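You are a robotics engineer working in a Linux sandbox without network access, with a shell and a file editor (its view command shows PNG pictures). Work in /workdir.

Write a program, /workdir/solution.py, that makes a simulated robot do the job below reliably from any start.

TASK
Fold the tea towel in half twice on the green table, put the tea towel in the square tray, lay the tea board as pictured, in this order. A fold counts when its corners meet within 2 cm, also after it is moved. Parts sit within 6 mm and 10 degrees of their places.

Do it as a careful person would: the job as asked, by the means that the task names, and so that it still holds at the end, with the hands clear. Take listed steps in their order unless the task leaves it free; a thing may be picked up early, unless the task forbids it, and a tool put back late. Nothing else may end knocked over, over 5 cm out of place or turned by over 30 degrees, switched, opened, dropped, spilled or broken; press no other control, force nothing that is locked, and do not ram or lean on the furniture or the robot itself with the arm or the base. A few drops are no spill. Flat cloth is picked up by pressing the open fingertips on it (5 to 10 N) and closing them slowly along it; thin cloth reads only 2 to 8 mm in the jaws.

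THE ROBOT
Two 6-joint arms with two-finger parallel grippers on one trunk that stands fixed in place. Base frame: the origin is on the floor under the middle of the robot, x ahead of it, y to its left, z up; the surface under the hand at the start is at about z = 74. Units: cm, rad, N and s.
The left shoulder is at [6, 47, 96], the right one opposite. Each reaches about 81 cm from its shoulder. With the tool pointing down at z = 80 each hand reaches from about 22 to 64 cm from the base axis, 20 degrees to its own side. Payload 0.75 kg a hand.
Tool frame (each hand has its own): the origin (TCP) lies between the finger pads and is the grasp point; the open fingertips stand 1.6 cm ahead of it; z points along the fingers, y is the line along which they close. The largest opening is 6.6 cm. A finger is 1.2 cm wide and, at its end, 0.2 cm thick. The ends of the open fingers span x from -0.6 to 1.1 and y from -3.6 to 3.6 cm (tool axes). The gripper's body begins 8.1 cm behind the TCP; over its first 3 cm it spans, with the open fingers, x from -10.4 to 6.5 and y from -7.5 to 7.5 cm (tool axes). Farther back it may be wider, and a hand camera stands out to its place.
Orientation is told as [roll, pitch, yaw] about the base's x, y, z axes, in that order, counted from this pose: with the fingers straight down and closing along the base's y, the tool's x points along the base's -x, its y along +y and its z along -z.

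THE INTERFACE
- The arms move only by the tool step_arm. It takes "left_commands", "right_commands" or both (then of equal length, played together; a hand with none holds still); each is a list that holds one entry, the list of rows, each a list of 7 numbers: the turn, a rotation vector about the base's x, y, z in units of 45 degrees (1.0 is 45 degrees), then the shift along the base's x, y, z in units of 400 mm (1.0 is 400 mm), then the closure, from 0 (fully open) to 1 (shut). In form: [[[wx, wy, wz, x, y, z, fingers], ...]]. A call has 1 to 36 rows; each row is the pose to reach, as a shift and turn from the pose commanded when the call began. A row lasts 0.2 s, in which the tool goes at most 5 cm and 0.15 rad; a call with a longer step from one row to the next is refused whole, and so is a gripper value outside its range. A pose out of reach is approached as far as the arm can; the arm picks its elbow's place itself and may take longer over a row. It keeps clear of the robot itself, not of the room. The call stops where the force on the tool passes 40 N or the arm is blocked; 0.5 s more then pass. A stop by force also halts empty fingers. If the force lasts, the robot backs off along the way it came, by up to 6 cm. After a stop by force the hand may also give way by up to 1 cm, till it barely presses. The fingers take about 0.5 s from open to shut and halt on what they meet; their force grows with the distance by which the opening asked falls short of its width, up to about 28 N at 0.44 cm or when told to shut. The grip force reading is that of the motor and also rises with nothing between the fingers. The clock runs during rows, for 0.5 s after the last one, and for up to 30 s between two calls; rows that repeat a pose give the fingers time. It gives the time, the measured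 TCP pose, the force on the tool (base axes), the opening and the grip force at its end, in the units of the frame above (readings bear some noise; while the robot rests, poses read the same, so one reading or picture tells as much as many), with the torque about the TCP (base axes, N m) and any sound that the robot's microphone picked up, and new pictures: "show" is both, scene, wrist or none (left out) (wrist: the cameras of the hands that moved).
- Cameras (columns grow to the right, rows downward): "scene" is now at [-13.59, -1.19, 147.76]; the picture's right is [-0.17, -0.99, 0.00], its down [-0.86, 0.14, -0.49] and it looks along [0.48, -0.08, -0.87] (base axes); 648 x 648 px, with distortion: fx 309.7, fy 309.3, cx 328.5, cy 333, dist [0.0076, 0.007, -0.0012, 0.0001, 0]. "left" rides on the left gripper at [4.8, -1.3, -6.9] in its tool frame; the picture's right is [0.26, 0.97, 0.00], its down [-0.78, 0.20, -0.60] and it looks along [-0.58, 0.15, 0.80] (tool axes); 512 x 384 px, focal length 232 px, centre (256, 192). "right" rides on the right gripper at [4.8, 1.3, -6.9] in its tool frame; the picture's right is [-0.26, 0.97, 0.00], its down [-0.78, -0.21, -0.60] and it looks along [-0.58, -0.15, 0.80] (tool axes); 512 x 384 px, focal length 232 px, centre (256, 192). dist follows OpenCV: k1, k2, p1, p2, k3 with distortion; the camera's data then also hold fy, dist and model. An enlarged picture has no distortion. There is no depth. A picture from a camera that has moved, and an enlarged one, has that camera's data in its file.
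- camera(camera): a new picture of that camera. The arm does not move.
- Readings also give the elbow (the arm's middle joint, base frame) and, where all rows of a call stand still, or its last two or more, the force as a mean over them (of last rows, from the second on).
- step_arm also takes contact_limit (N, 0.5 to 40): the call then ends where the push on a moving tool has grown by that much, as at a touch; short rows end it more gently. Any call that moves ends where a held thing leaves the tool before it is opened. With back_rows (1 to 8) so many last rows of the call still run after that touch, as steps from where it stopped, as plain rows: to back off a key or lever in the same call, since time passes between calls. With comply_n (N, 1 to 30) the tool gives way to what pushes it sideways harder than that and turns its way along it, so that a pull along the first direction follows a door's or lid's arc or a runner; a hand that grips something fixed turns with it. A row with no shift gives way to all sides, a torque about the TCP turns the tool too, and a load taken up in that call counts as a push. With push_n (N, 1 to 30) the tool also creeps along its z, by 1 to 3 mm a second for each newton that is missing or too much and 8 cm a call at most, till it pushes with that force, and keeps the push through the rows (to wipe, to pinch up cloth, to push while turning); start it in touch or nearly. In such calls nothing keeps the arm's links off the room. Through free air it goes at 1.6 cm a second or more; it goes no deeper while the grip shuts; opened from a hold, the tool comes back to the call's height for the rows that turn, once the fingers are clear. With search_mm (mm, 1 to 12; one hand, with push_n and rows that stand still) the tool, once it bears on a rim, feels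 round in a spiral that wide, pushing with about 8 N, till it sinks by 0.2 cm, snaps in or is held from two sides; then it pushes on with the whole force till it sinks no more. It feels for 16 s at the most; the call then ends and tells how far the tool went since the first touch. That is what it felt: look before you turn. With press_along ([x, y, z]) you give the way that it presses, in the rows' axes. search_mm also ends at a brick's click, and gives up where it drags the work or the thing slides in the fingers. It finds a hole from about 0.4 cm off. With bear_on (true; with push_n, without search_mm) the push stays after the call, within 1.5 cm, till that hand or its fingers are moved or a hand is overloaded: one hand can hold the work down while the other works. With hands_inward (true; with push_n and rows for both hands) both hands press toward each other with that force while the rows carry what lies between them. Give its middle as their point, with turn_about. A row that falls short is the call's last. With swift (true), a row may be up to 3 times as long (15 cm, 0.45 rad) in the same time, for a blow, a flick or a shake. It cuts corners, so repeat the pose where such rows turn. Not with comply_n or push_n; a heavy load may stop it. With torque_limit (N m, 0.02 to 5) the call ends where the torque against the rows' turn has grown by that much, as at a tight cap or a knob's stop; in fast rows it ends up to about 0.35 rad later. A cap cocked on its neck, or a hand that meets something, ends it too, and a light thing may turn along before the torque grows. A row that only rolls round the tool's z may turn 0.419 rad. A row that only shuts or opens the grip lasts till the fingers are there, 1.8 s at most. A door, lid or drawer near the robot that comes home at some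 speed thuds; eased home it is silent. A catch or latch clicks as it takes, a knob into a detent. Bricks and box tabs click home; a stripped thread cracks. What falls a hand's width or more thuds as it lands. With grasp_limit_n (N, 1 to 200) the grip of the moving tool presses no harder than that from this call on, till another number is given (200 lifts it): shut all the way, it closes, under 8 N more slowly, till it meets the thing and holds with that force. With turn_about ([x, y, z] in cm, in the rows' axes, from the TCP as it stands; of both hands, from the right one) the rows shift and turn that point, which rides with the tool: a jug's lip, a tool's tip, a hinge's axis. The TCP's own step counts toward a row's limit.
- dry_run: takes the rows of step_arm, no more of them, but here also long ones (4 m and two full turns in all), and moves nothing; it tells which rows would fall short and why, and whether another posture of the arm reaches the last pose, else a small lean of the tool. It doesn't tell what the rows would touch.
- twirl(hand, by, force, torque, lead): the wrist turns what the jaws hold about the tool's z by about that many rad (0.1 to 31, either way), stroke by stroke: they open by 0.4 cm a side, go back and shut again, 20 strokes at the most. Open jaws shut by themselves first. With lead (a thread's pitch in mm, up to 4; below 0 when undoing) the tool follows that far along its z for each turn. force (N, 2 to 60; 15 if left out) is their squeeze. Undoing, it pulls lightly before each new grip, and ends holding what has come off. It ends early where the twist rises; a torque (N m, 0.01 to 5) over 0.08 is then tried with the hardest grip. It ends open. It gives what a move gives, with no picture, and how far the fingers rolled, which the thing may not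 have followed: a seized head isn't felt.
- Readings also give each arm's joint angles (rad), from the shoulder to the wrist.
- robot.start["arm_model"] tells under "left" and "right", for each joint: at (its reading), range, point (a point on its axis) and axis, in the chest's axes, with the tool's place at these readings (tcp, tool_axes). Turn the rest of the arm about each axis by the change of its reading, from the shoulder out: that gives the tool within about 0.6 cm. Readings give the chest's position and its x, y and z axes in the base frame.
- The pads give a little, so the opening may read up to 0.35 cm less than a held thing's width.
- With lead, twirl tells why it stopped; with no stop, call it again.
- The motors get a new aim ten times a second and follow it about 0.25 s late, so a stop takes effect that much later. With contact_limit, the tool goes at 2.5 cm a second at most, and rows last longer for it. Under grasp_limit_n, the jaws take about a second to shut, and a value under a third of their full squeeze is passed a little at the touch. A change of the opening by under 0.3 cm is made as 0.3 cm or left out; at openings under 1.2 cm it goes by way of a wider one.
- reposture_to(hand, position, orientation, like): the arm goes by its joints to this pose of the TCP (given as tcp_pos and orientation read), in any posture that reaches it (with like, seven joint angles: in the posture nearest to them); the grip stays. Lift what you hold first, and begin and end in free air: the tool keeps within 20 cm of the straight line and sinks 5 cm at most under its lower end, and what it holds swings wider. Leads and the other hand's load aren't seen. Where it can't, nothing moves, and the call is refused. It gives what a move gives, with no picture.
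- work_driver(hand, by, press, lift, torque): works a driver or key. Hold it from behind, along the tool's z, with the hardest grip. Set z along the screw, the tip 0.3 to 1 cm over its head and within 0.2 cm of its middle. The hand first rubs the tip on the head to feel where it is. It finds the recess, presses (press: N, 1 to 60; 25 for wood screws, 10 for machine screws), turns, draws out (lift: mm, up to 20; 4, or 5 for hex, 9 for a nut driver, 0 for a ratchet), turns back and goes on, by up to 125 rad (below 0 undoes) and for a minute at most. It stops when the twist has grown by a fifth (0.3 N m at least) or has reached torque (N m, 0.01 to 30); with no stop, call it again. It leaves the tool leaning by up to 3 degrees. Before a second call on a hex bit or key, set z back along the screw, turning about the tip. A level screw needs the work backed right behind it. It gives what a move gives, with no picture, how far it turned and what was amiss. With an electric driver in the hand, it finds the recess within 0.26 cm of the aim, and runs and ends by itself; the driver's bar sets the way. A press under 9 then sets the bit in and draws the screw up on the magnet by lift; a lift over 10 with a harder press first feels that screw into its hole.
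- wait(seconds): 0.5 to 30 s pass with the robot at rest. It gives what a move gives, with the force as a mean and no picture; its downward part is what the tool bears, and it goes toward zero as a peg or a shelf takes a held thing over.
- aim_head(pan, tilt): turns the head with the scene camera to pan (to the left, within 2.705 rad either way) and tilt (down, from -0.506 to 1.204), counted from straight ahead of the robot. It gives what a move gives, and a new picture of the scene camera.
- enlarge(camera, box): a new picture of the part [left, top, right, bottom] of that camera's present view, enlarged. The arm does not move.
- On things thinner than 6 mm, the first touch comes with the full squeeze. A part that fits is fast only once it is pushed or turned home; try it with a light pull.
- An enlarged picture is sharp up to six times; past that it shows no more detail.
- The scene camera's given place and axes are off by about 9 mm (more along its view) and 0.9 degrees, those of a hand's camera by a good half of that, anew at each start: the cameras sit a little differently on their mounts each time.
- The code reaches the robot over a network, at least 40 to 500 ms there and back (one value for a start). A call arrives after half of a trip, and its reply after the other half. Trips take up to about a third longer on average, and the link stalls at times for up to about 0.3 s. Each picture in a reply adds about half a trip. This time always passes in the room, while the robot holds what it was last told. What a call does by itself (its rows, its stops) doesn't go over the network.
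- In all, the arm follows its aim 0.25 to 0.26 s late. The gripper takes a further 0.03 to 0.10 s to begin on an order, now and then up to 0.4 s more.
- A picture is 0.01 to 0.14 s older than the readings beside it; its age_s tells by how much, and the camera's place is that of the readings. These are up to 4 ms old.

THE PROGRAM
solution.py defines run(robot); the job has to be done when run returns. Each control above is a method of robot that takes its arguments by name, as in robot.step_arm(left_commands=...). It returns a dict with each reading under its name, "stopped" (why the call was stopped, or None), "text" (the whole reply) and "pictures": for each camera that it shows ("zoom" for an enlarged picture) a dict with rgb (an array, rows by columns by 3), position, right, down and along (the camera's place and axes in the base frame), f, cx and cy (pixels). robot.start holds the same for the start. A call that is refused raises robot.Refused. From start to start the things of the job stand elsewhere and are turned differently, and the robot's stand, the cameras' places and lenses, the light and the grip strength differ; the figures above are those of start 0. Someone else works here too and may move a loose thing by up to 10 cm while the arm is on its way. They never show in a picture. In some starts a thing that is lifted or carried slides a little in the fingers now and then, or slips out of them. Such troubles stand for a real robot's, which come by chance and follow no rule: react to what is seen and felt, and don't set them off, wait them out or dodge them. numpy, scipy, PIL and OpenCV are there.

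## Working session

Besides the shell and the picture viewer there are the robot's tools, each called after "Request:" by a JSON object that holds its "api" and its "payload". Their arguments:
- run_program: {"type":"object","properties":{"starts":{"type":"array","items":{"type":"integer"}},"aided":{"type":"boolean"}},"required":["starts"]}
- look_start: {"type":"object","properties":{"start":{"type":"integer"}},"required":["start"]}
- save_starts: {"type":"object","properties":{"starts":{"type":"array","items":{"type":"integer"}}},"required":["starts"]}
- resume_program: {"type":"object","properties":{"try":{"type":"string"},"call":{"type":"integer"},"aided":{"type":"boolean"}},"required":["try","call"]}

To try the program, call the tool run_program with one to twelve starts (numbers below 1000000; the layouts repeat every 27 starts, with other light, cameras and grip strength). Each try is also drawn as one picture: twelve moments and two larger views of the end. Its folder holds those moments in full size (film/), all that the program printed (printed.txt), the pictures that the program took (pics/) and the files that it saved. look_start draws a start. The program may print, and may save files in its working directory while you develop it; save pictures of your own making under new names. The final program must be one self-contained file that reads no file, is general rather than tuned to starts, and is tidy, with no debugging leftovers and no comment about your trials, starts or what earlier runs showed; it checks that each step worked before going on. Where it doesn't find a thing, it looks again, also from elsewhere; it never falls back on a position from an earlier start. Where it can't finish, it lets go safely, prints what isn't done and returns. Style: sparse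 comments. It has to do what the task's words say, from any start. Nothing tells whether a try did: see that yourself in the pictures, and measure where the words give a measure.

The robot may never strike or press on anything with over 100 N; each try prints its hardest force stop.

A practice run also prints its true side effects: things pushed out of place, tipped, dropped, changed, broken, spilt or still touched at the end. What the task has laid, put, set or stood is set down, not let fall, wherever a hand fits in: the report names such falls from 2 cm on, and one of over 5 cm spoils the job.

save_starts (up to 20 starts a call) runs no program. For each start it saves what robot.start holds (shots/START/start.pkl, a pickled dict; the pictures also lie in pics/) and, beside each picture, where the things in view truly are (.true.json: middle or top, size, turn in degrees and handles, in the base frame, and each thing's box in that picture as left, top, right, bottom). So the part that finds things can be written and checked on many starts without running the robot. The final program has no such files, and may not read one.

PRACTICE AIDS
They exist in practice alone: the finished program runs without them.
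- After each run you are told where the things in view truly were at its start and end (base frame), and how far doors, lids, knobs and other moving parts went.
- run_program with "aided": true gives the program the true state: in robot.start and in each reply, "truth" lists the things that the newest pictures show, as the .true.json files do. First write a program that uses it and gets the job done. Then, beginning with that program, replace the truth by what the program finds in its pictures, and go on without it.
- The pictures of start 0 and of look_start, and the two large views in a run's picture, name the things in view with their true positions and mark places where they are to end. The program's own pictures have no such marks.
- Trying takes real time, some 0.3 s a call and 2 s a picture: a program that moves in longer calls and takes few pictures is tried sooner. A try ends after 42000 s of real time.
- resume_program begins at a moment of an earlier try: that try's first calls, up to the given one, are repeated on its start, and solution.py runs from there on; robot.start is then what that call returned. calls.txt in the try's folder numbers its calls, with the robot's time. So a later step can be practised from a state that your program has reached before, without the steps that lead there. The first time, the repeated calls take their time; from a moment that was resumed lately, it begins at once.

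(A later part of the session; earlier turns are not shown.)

```bash
cd /workdir; cat src/h_folder.py
```

```text
# ---------------------------------------------------------------- handling the towel

PAD = np.array([0.5, 0.0, TIP])
SIDE = {"left": 1, "right": -1}
AHEAD = np.array([1.0, 0.0])
PRESSING = {"press_along": [0, 0, -1]}
PITCHES = np.radians([0, 12, 22, 30, 36, 42, 48, 54, -12, -22, -30])
CARRY_PITCHES = np.radians([12, 22, 30, 36, 42, 47])
TRAIL = 9.0
DRIFT = 0.6
INSET = 3.6
TAKE = 5.6
V = {"strokes": ((6.6, 2.6), (6.6, 2.6)), "last": 6.0, "pitch": 0.78, "inset": 1.6, "legs": 7.3, "gentle": 0}


def touching(point, axes):
    return point - axes @ PAD, axes


def holding(hand, xy, height, yaw, lean=np.zeros(2)):
    """The pose with the fingertips at a point, leant along a vector and as much farther out as the reach needs."""
    point = at(xy, TABLE + height)
    leans = lean + np.arange(0, 1.3, 0.01)[:, None] * heading(bearing(hand, point))
    fingers = at(unit(leans) * np.sin(norm(leans))[:, None], -np.cos(norm(leans)))
    stretch = norm(point - (HAND_LENGTH + TIP) * fingers - SHOULDER[hand])
    lean = leans[np.argmin(np.maximum(stretch - 2 * norm(leans), 56.6))]
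    return touching(point, tool(yaw, norm(lean), angle_of(lean)))


def hand_gap(step):
    left, right = (position + gripper_points(4.0)[0] @ axes.T for position, axes in step.values())
    return cdist(left, right).min()


def inward_lean(span):
    """How far two hands have to lean toward each other to pinch a span apart without touching."""
    return np.clip(1.0 - 0.034 * span, 0.25, 0.75)


def blend(first, last, part):
    return first + part * (last - first)


@dataclass
class Grip:
    """A place to pinch the cloth. The fingers close across the yaw and lean along it."""
    xy: np.ndarray
    yaw: float
    pitch: float = 0.0
    tilt: float = 0.0
    floor: float = TABLE

    def pose(self, height=0.0):
        axes = turn(self.tilt * at(heading(self.yaw), 0.0)) @ tool(self.yaw, self.pitch, self.yaw)
        return touching(at(self.xy, self.floor + height + 0.6 * abs(np.sin(self.pitch))), axes)

    @property
    def lean(self):
        return self.pitch * heading(self.yaw)


def poses(grips, height=0.0):
    return {hand: grip.pose(height) for hand, grip in grips.items()}


def together(left, right, gap=2.8):
    """Join the costed grips of two hands into pairs that keep clear of each other, the best first."""
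    pairs = sorted(((a + b, {"left": one, "right": two}) for a, one in left for b, two in right), key=lambda pair: pair[0])
    return (pair for pair in pairs if hand_gap(poses(pair[1])) > gap)


class Folder:
    """Spreads the towel, folds it twice and lays it in the tray."""

    def __init__(self, rig, scene, porter):
        self.rig, self.scene, self.porter = rig, scene, porter
        self.place = scene.folding_place()
        self.home = self.place - 2.3 * AHEAD
        elbow_room = np.array([self.place[0] - 7, max(self.place[1], -5), 0])
        self.zone = within(at(self.place, 0.0), FOLDING_SIZE, MAP.xy) | within(elbow_room, np.array([22, 30]), MAP.xy)
        self.room = self.free = self.edge = self.fin = None

    def prepare(self, area=False):
        """Look over the table, clear the folding place and see how the towel lies."""
        self.scene.survey()
        self.porter.clear(self.zone | area)
        self.map_room()
        if not self.scene.towel.any():
            raise Trouble("the towel is not in sight")
        return self.look(MAP.outline(self.scene.towel))

    def map_room(self):
        heights = self.scene.heights(towel=0)
        self.room = Room(heights)
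        self.free = MAP.distance_to((heights > TABLE) | ~self.scene.ground)
        self.edge = self.scene.front_edge(self.place[1])

    def crowding(self, middle, size):
        """What it costs to let the towel cover a rectangle that comes near other things or the table's edge."""
        return 5 * max(0, 1.5 - self.free[within(at(middle, 0.0), np.array(size), MAP.xy)].min()) ** 2

    def look(self, points, margin=3.0, floor=TABLE):
        view = self.rig.look("scene", at(points, floor), margin)
        middle = (np.min(points, 0) + np.max(points, 0)) / 2
        return Cloth(view, middle, floor, grown(self.scene.pixels_of_things(view), 3), self.scene.ground)

    def effort(self, steps, opening=4.0, apart=2.4):
        """What a series of poses of one or both hands costs; infinite if one is blocked or out of reach."""
        worst = max(strain(hand, *pose) for step in steps for hand, pose in step.items())
        if worst > 1:
            return np.inf
        spare = min(self.room.spare(*pose, opening) for step in steps for pose in step.values())
        gap = min(hand_gap(step) for step in steps) if len(steps[0]) == 2 else np.inf
        if spare < 0.1 or gap < apart:
            return np.inf
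        return 1.5 * worst ** 2 + 3 * max(0, 1 - spare) + 0.5 * max(0, 4 - gap)

    def grips_at(self, hand, xy, yaw, turns=(0.0,), pitches=PITCHES, tilt=0.0, floor=TABLE):
        """The ways to pinch at a point with their costs, the best first."""
        grips = [(Grip(xy, yaw + turned, pitch, tilt, floor), 1.5 * abs(turned) + abs(pitch)) for turned in turns for pitch in pitches]
        ways = [(cost + self.effort([{hand: grip.pose()}]), grip) for grip, cost in grips]
        return sorted((way for way in ways if way[0] < np.inf), key=lambda way: way[0])

    def follow(self, steps, **options):
        """Go through poses; tells whether that went undisturbed."""
        return not self.rig.move({hand: [(*step[hand], None) for step in steps] for hand in steps[0]}, **options)

    def lift(self, steps):
        """Go through poses after a pinch. The first one takes the pressure off, so that the others are met."""
        return self.follow(steps[:1], speed=1.5) and self.follow(steps[1:], speed=2.5, spin=0.09)

    def tips(self, hand):
        position, axes = self.rig.pose(hand)
        return position + axes @ PAD

    def holds(self, hand):
        return self.rig.closure[hand] == 1 and 0.08 < self.rig.opening(hand) < 2.0

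    def hover(self, grips, width):
        near = all(norm(self.rig.position(hand) - grip.pose()[0]) < 8 for hand, grip in grips.items())
        self.rig.move({hand: [(*grip.pose(height), width) for height in (15, 4)[near:]] for hand, grip in grips.items()})

    def press(self, grips, push):
        """Bring the fingertips down on the cloth; tells whether nothing was in the way."""
        aims = {hand: replace(grip, xy=grip.xy - DRIFT * heading(bearing(hand, grip.xy))) for hand, grip in grips.items()}
        if not all(self.follow([poses(aims, height)], rows=2) for height in (2, 0.7)):
            return False
        self.rig.move({hand: [(None, None, None)] for hand in grips}, rows=5, push_n=push, **PRESSING)
        return all(self.tips(hand)[2] < grip.floor + 2.6 for hand, grip in grips.items())

    def press_true(self, grips, push):
        """Press on the cloth, again with a better aim if the fingertips came down beside their places."""
        rig, aims = self.rig, dict(grips)
        for left in (2, 1, 0):
            if not self.press(aims, push):
                return False
            misses = {hand: self.tips(hand)[:2] - grips[hand].xy for hand in aims}
            aims = {hand: replace(aim, xy=aim.xy - 0.8 * misses[hand]) for hand, aim in aims.items()
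                    if np.hypot(misses[hand] @ left_of(heading(aim.yaw)), 0.5 * misses[hand] @ heading(aim.yaw)) > 0.22}
            if not aims or not left:
                return True
            self.follow([{hand: (rig.position(hand) + 3 * UP, rig.axes(hand)) for hand in aims}], rows=2)

    def gather(self, grips, width, narrow):
        """Press the open fingertips on the cloth and close them part way; gives the grips on the ridge that this raises."""
        rig = self.rig
        self.hover(grips, width)
        if not self.press_true(grips, 6.0):
            return None
        before = {hand: self.tips(hand)[:2] for hand in grips}
        rig.move({hand: [(None, None, narrow)] for hand in grips}, rows=int(3 + width - narrow), push_n=6.0, grasp_limit_n=200, **PRESSING)
        return {hand: replace(grip, xy=grip.xy + self.tips(hand)[:2] - before[hand]) for hand, grip in grips.items()}

    def pinch(self, grips, width, least=0.08, attempts=3):
        """Press the open fingertips on the cloth and close them, till they hold at least some thickness."""
        rig = self.rig
        self.hover(grips, width)
        empty = grips
        for attempt in range(attempts):
            if not self.press(empty, 6.0 + attempt):
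                return False
            for _ in range(3):
                if not rig.move({hand: [(None, None, 0.0)] for hand in empty}, rows=int(2 + 1.2 * width), push_n=6.0 + attempt, grasp_limit_n=200, **PRESSING):
                    break
            empty = {hand: grip for hand, grip in empty.items() if not self.holds(hand) or rig.opening(hand) < least}
            if not empty:
                break
            rig.move({hand: [(rig.position(hand) + 3 * UP, None, None), (None, None, width + 0.4 * (attempt + 1))]
                      for hand in empty}, rows=2)
        return not empty

    def release(self, hands, width=3.0, sweep=np.zeros(2)):
        """Open the fingers, moving by sweep meanwhile, and take the hands away."""
        rig = self.rig
        dips = {hand: width / 2 * abs(rig.axes(hand)[2, 1]) for hand in hands}
        rig.move({hand: [(rig.position(hand) + at(sweep, dips[hand]), None, width)] for hand in hands}, rows=4)
        self.leave(hands)

    def unpinch(self, sweep):
        """Open the fingers while they press on the cloth and sweep on, which irons out what they held."""
        rig = self.rig
        ends = {hand: rig.position(hand) + at(sweep, 0.0) for hand in HANDS}
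        low = [hand for hand in HANDS if self.tips(hand)[2] < TABLE + 2
               and self.room.spare(ends[hand] - (self.tips(hand)[2] - TABLE - 0.5) * UP, rig.axes(hand), 4.0) > 0.3]
        if len(low) < 2:
            rig.move({hand: [(None, None, 3.0)] for hand in HANDS if hand not in low}, rows=4)
        if low:
            rig.move({hand: [(None, None, None)] for hand in low}, rows=4, push_n=3.0, **PRESSING)
            rig.move({hand: [(ends[hand] + (rig.position(hand) - ends[hand]) * UP, None, 4.0)] for hand in low},
                     rows=6, push_n=3.0, **PRESSING)
        self.leave(HANDS)

    def leave(self, hands):
        rig = self.rig
        rig.move({hand: [(rig.position(hand) + 3 * UP - 3 * rig.axes(hand)[:, 2], None, None)] for hand in hands}, rows=2)
        rig.park()

    def put_down(self):
        """Lay down whatever the hands still hold, on the folding place."""
        rig = self.rig
        hands = [hand for hand in HANDS if self.holds(hand)]
        if len(hands) == 1 and self.tips(hands[0])[2] > TABLE + 8:
            rig.park([other(hands[0])])
            return self.trail(hands[0])
        if hands:
            rig.move({hand: [(rig.position(hand) - max(self.tips(hand)[2] - TABLE - 2, 0) * UP, None, None)]
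                      for hand in hands}, speed=2.5)
        return self.release(HANDS)

    # ------------------------------------------------------------ spreading

    def fetch(self, cloth):
        """Press on the crumpled towel and slide it to where both hands reach all round it."""
        goal = np.array([self.place[0] + 1, np.clip(0, self.place[1] - 5, self.place[1] + 5)])
        ways = [(cost + self.effort([{hand: replace(grip, xy=goal).pose()}]), hand, grip) for hand in HANDS
                for cost, grip in self.grips_at(hand, cloth.middle, bearing(hand, cloth.middle), (0.0, -0.3, 0.3))[:4]]
        cost, hand, grip = min(ways, key=lambda way: way[0], default=(np.inf,) * 3)
        if cost == np.inf or norm(goal - cloth.middle) < 4:
            return False
        self.hover({hand: grip}, JAW)
        if self.press({hand: grip}, 3.0):
            self.rig.go(hand, at(goal - cloth.middle, 0.0) + self.rig.position(hand), speed=1.0, push_n=3.0, **PRESSING)
        self.leave([hand])
        return True

    def trail(self, hand):
        """Let the towel hang from one hand and draw it out across the folding place."""
        yaw = bearing(hand, self.place)
        lift = [{hand: holding(hand, blend(self.tips(hand)[:2], self.place, 0.7), 33, yaw)}]
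        strokes = [[{hand: holding(hand, self.place + along * direction, height, yaw)}
                    for along, height in ((-12, 38), (-12, 38), (-9, 29), (-1, 19), (7, 9), (11, 4), (11, 1.5))]
                   for direction in heading(np.arange(0.4, 6.3, np.pi / 4))]
        if self.follow(lift, speed=3):
            self.follow(min(strokes, key=self.effort), speed=2.2)
        self.release([hand])

    def spread_by_one(self, cloth, attempt):
        """Draw the towel out by a corner, or by what looks most like one."""
        ways = []
        for index, bend, match in cloth.tips:
            xy = cloth.outline[index] + (4.5 if match > 0.9 else 2.5) * left_of(cloth.tangents[index])
            for hand in HANDS:
                for cost, grip in self.grips_at(hand, xy, bearing(hand, xy), (0.0, -0.6, 0.6))[:1]:
                    ways.append((0.1 * cost - match - 0.1 * bend - 0.3 * (match > 0.9), hand, grip))
        if not ways:
            raise Trouble("the towel is out of reach")
        _, hand, grip = sorted(ways, key=lambda way: way[0])[attempt % 3 % len(ways)]
        if self.pinch({hand: grip}, 3.6):
            above = holding(hand, blend(grip.xy, cloth.middle, 0.6), 18, grip.yaw, grip.lean)
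            self.follow([{hand: grip.pose(4)}, {hand: above}], speed=2.5)
        self.put_down()

    def hanging(self, ahead, height, span, tilt=0.0):
        """Both hands holding the towel across the folding place, some way ahead of its middle."""
        return {hand: holding(hand, self.place + [ahead, side * span / 2], height, -side * np.pi / 2,
                              [tilt, -side * inward_lean(span)]) for hand, side in SIDE.items()}

    def lifting(self, grips, middle):
        """From the pinches up to where the towel hangs free, across the folding place."""
        centre = (grips["left"].xy + grips["right"].xy) / 2
        chord = grips["left"].xy - grips["right"].xy
        span, spin = norm(chord) - 0.6, wrap(np.pi / 2 - angle_of(chord))
        steps = [poses(grips, 3)]
        for xy, height, part in ((blend(centre, middle, 0.3), 10, 0.05), (blend(centre, middle, 0.7), 18, 0.2),
                                 (blend(middle, self.place, 0.2), 24, 0.4), (blend(middle, self.place, 0.5), 28, 0.6),
                                 (blend(middle, self.place, 0.8), 30, 0.8), (self.place, 30, 1.0)):
            across = heading(angle_of(chord) + part * spin)
            steps.append({})
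            for hand, side in SIDE.items():
                grip = grips[hand]
                yaw = grip.yaw + part * (spin + wrap(-side * np.pi / 2 - spin - grip.yaw))
                lean = blend(grip.lean, -side * inward_lean(span) * across, min(1, 2 * part))
< truncated lines 295-468 >
...el(cloth, 1 if 3 in cloth.ears else -1):
            return False
        if min(cloth.ears) > 1:
            cloth = self.prepare()
        near, far = cloth.corners[:2], cloth.corners[:1:-1]
        way = min(max(x + 3.8 - self.scene.front_edge(y) for x, y in near[[k for k in cloth.ears if k < 2] or [0, 1]]), 16)
        sides = [blend(near, near[::-1], 0.15), blend(far, far[::-1], 0.15)]
        if any(self.drag(blend(*sides, part), [[-way * AHEAD]] * 2) for part in (0.25, 0.35, 0.45)):
            cloth = self.prepare()
            far = cloth.outline[[np.argmax(cloth.outline @ [1, side]) for side in (1, -1)]]
            self.drag(far + 5 * unit(cloth.middle - far), [[(self.place[0] + 9.7 - far[:, 0].mean() + 3.5) * AHEAD]] * 2)
        return True

    def lies_flat(self, cloth, leniency):
        if cloth.area < 0.9 * TOWEL ** 2 or cloth.ears and leniency < 2:
            return False
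        _, stray, lack = cloth.flaws(TOWEL, TOWEL)
        slack = TOWEL - norm(cloth.ends - np.roll(cloth.ends, 1, 0))
        return slack.max() < 0.9 * leniency and stray < 1.2 * leniency and lack < 1.3 * leniency

    def retrieve(self, cloth):
        """Take the towel back out of the tray."""
        floor = TRAY_FLOOR
        ways = [way for part in (0.0, 0.25) for point in blend(cloth.middle, cloth.corners, part)
                for way in self.grips_at("left", point, bearing("left", point), (0.0, -0.6, 0.6), floor=floor)[:1]]
        if not ways:
            raise Trouble("the towel is out of reach")
        grip = min(ways, key=lambda way: way[0])[1]
        if self.pinch({"left": grip}, 3.6):
            self.lift([{"left": grip.pose(3)}, {"left": holding("left", grip.xy, 30, grip.yaw, grip.lean)}])
        self.put_down()

    def spread(self):
        cloth = self.prepare()
        for _ in range(3):
            if within(self.scene.tray, TRAY_SIZE, cloth.middle):
                self.retrieve(cloth)
                cloth = self.prepare()
        if cloth.area < 0.6 * TOWEL ** 2 and self.fetch(cloth):
            cloth = self.prepare()
        for attempt in range(10):
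            tried = {}
            for _ in range(7):
                if self.lies_flat(cloth, 1 + 0.1 * attempt) or not cloth.is_open or not self.cure(cloth, tried):
                    break
                cloth = self.prepare()
            if self.lies_flat(cloth, 1.4 + 0.15 * attempt):
                return cloth
            plan = self.plan_spreading(cloth, bool(cloth.ears) and "comb" in tried, 8.0 * np.clip(attempt - 1, 0, 2))
            if plan:
                self.spread_by_two(cloth, *plan)
            else:
                self.spread_by_one(cloth, attempt)
            cloth = self.prepare()
        raise Trouble("the towel could not be spread")

    # ------------------------------------------------------------ folding

    def halving(self, grips, span, strip, far, bow, tilt):
        """Lift the towel by its middle line, turn that till one hand is ahead and lay both halves down to its left."""
        near = other(far)
        centre, chord = (grips[near].xy + grips[far].xy) / 2, grips[far].xy - grips[near].xy

        def step(xy, height, part, back=0.0):
            yaw = blend(angle_of(chord), 0.0, part)
            return {hand: holding(hand, xy + SIDE[hand] * SIDE[far] * span / 2 * heading(yaw), height, yaw,
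                                  blend(grips[hand].lean, bow * (hand == near) * heading(yaw), part) + [0, back])
                    for hand in HANDS}

        start = strip + [0, 14.5]
        lift = [step(centre, height, 0) for height in (3, 10, 16.5)]
        lift += [step(blend(centre, start, part), 16.5, part) for part in (*np.linspace(0.1, 1, 10), 1, 1)]
        stroke = ((13, 14.5, 0), (3.5, 10.2, 0.2), (-1, 6.4, 0.6), (-5, 3, 1), (-6.1, 1.0, 1))
        return lift, [step(strip + [0, y], height, 1, share * tilt) for y, height, share in stroke]

    def plan_halving(self, cloth, far):
        middles, across = cloth.middle_line()
        ways = {hand: self.grips_at(hand, middle + 1.9 * SIDE[hand] * across + (0.25 - 0.15 * SIDE[far]) * left_of(across),
                                    angle_of(-SIDE[far] * across)) for hand, middle in zip(HANDS, middles)}
        plans = [(np.inf,) * 3]
        for cost, grips in islice(together(**ways), 1):
            for ahead, aside in product((0, 2), np.arange(-8, 12.1, 2)):
                strip = self.home + [ahead, aside]
                later = np.mean([min(self.plan_ridge(strip + [[0, 7 + miss], [0, -7 + miss]], np.array([0, -1.0]))[0], 20)
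                                 for miss in (-1, 1.5)])
                later += self.crowding(strip + [0, 3], (TOWEL, 20)) + 0.05 * abs(aside) + 0.2 * ahead
                for bow, tilt in product((0.4, 0.15), (0.6, 0.2)):
                    lift, lay = self.halving(grips, TOWEL - 3.5, strip, far, bow, tilt)
                    upright = sum(0.6 - min(axes[1, 2], 0.6) for _, axes in lay[-1].values())
                    plans.append((cost + self.effort(lift + lay, 3.0) + later - bow + 1.5 * upright, grips, (strip, far, bow, tilt)))
        return min(plans, key=lambda plan: plan[0])

    def fold_once(self, cloth, order=("right", "left")):
        for far in order:
            cost, grips, way = self.plan_halving(cloth, far)
            if cost < 16:
                break
        if cost < np.inf and self.pinch(grips, 3.6):
            lift, lay = self.halving(grips, self.span() + 0.6, *way)
            if self.lift(lift) and self.follow(lay, speed=1.8):
                self.release(HANDS, 3.0, np.array([0, -1.3]))
                return True
        self.put_down()
        return False

    def quartering(self, grips, span, crease):
        """Lift the halved towel by its middle line and draw it out toward a crease, both halves trailing.

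        The hands tilt as far back as they can: that keeps the layers from shifting on each other as they bend.
        """
        centre, yaw = (grips["left"].xy + grips["right"].xy) / 2, grips["left"].yaw
        pitches = {hand: min(grip.pitch, 0.75) for hand, grip in grips.items()}

        def step(xy, height, tilt=0.0, yaw=-np.pi / 2):
            both = {hand: Grip(xy - side * span / 2 * heading(yaw), yaw + np.pi * (side < 0), pitches[hand], -side * tilt)
                    .pose(height) for hand, side in SIDE.items()}
            hard = max(strain(hand, *pose) for hand, pose in both.items()) > 0.7
            return step(xy, height, tilt - 0.05) if hard and tilt > 0 else both

        scale, end = V["legs"] / 10.8, crease - (10.8 - V["legs"]) * AHEAD
        start, top = end - 19 * scale * AHEAD, V["legs"] + 3.5
        lift = [poses(grips, 2)] + [step(blend(centre, [centre[0], start[1]], part), share * top, yaw=yaw) for share, part in ((0.6, 0.1), (1, 0.4))]
        lift += [step(start, top)] * 3
        stroke = ((-17.5, 11.6, 0), (-11.5, 9.2, 0.3), (-7.5, 7.3, 0.7), (-3.5, 5.3, 1.0), (-1.2, 2.8, 0.8), (0, 0.7, 0.55))
        return lift, [self.raised(step(end + scale * ahead * AHEAD, scale * height, tilt)) for ahead, height, tilt in stroke]

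    def plan_ridge(self, middles, across):
        """The cost and the grips of the second fold."""
        plans = []
        for less, pitch in product((0.0, 0.06, 0.12, 0.2), (0.5, 0.6, 0.7, 0.8)):
            grips = {"left": Grip(middles[0] + V["inset"] * across - 0.3 * AHEAD, angle_of(across), V["pitch"] - less),
                     "right": Grip(middles[1] - 1.9 * across - 0.45 * AHEAD, angle_of(-across), pitch)}
            plans.append((self.effort([poses(grips)], JAW, 1.5) + 20 * less + 3 * (pitch - 0.5), grips))
            if plans[-1][0] < 3:
                break
        return min(plans, key=lambda plan: plan[0])

    def fold_again(self, cloth):
        """Raise a ridge in both layers, take it at both ends and fold along it."""
        middles, across = cloth.middle_line()
        taking, grips = self.plan_ridge(middles, across)
        plans = []
        for ahead in (-3.5, -2.0, -0.5, 1.5):
            for aside in np.arange(-6, 13, 3):
                crease = self.place + [ahead, aside]
                later = min(self.plan_drawing(crease - 6 * AHEAD, AHEAD, hasty=True)[0], 20)
                lift, lay = self.quartering(grips, norm(grips["left"].xy - grips["right"].xy), crease)
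                later += self.crowding(crease - 7 * AHEAD, (16, 15)) + 0.1 * abs(ahead + 0.5)
                plans.append((self.effort(lift + lay, 1.0, 1.0) + later, crease))
        cost, crease = min(plans, key=lambda plan: plan[0])
        grips = taking + cost < np.inf and self.take_ridge(grips)
        if grips:
            lift, lay = self.quartering(grips, (self.tips("right") - self.tips("left"))[:2] @ across + 0.5, crease)
            if self.lift(lift) and self.follow(lay, speed=1.8):
                self.fin = (self.tips("left") + self.tips("right"))[:2] / 2 + (10.8 - V["legs"]) * AHEAD
                self.release(HANDS, 3.0, 1.3 * AHEAD)
                return True
        self.put_down()
        return False

    def take_ridge(self, grips):
        rig = self.rig
        for width, narrow in V["strokes"]:
            grips = grips and self.gather(grips, width, narrow)
            self.follow([{hand: (rig.position(hand) + 2.5 * UP, rig.axes(hand)) for hand in HANDS}], rows=2)
        grips = grips and self.gather(grips, V["last"], 2.0 if V["gentle"] else 0.0)
        if V["gentle"]:
            rig.move({"right": [(None, None, 0.0)]}, rows=4, push_n=6.0, **PRESSING)
            rig.move({"left": [(None, None, 0.0)]}, rows=8, push_n=1.0, grasp_limit_n=V["gentle"], **PRESSING)
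        return grips

    def square_up(self, cloth):
        """Stretch the diagonal that makes the halves come to lie evenly on each other."""
        pair = cloth.ends[[3, 1]]
        outward, slack = unit(pair[0] - pair[1]), TOWEL * np.sqrt(2) - norm(pair[0] - pair[1])
        if norm(pair[0] - pair[1]) > norm(cloth.ends[0] - cloth.ends[2]) + 0.6:
            return False
        both = np.array([outward, -outward])
        return any(self.drag(pair - inset * both, (slack / 2 + 1.0) * both[:, None]) for inset in (3, 5, 7))

    # ------------------------------------------------------------ into the tray

    def drawing(self, grip, outward, onward, swing):
        """Draw the folded towel by its crease, like a trailer, over the tray's rim till it lies along onward.

        Gives the poses, the patch of table that the towel sweeps, and how sharply it turns.
        """
        first, last = grip.xy - TRAIL * outward, self.scene.tray[:2] + (5.3 - TRAIL) * onward
        t, reach = np.linspace(0, 1, 18)[:, None], swing * norm(last - first)
        axle = ((1 - t) ** 2 * ((1 + 2 * t) * first + 3 * t * reach * outward)
                + t ** 2 * ((3 - 2 * t) * last - 1.2 * (1 - t) * norm(last - first) * onward))
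        facing = np.vstack([outward, unit(np.gradient(axle, axis=0))[1:-1], onward])
        way = axle + TRAIL * facing
        to_go = np.cumsum(norm(np.diff(way, axis=0, append=way[-1:]))[::-1])[::-1]
        heights = np.interp(to_go, [0, 2.5, 10, 22, 29], [1.3, 2.5, 5.8, 6.0, 2.5])
        tilts = np.interp(to_go, [0, 4, 0.6 * to_go[0], to_go[0]], [0.1, 0.4, 0.4, 0.0])
        turns = np.unwrap(wrap(angle_of(facing) - angle_of(outward)))
        pitches = np.linspace(grip.pitch, min(grip.pitch, 0.6), len(way))
        steps = [{"left": holding("left", xy, height, yaw, pitch * heading(yaw) + tilt * along)}
                 for xy, along, yaw, height, pitch, tilt in zip(way, facing, grip.yaw + turns, heights, pitches, tilts)]
        swept = np.zeros(MAP.shape, np.uint8)
        for middle, along in zip(way - 5.3 * facing, facing):
            fill_hull(swept, np.stack(MAP.index(on_board(np.append(middle, angle_of(along)), 17 * SQUARE))[::-1], 1))
        return steps, swept > 0, np.abs(np.diff(turns)).sum()

    def plan_drawing(self, middle, outward, hasty=False):
        """The best way into the tray for the folded towel: its cost, the grip, the poses, the patch swept, the last heading."""
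        scene = self.scene
        things = [MAP.index(thing.foot) + (thing.kind.span,) for thing in scene.loose]
        plans = [(np.inf,) * 5]
        ways = [(cost + 1.5 * aside + 20 * (tilt + 0.28), grip) for aside, tilt in product((0, 1.5, 3), (-0.28, -0.1))
                for cost, grip in self.grips_at("left", middle + TAKE * outward + aside * left_of(outward),
                                                angle_of(-left_of(outward)), pitches=CARRY_PITCHES, tilt=tilt)]
        for cost, grip in sorted(ways, key=lambda way: way[0])[:1 if hasty else 3]:
            for askew in (0.0, 0.25, 0.7) if hasty else (-0.3, -0.15, 0.0, 0.2, 0.35, 0.7, 1.25, 1.55):
                for swing in (0.3,) if hasty else (0.15, 0.3, 0.45):
                    onward = heading(np.pi / 2 + wrap(4 * scene.tray[2]) / 4 - askew)
                    steps, swept, turning = self.drawing(grip, outward, onward, swing)
                    gap = MAP.distance_to(swept)
                    hindrance = 2 * sum(gap[row, column] < span for row, column, span in things)
                    hindrance += 0.5 * np.sum(swept & (scene.clutter > TABLE + 1)) + 0.02 * np.sum(swept & ~scene.ground)
                    fit = 1.5 * np.sin(2 * askew) ** 4 + 0.8 * turning + 2 * abs(swing - 0.3)
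                    plans.append((cost + self.effort(steps, 1.0) + hindrance + fit, grip, steps, swept, onward))
        return min(plans, key=lambda plan: plan[0])

    def to_tray(self, cloth):
        """Take the crease by its faces while it still stands up, else with a pinch, and draw the towel into the tray."""
        for standing in (True, False):
            for cleared in (False, True):
                near_left, near_right, far_right, far_left = cloth.corners
                outward = left_of(unit(near_right - near_left))
                middle = cloth.corners.mean(0)
                middle += (((near_left + near_right) / 2 - middle) @ outward + 7.2) * outward
                miss = self.fin + (0.3 - TAKE) * outward - middle
                middle += (standing and norm(miss) < 3) * (miss @ outward) * outward
                cost, grip, steps, swept, onward = self.plan_drawing(middle, outward)
                if cost == np.inf:
                    raise Trouble("there is no way to the tray")
                if cleared or not self.porter.standing_in(swept):
                    break
                cloth = self.prepare(swept)
            grip = replace(grip, floor=TABLE - 2.2 * grip.tilt) if standing else replace(grip, tilt=-0.05)
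            if self.pinch({"left": grip}, 5.0, 0.3, 1 if standing else 3):
                if self.lift(steps):
                    self.release(["left"], 2.8, 1.4 * onward)
                    return True
                break
            self.release(["left"])
            cloth = self.prepare()
        self.put_down()
        return False
```

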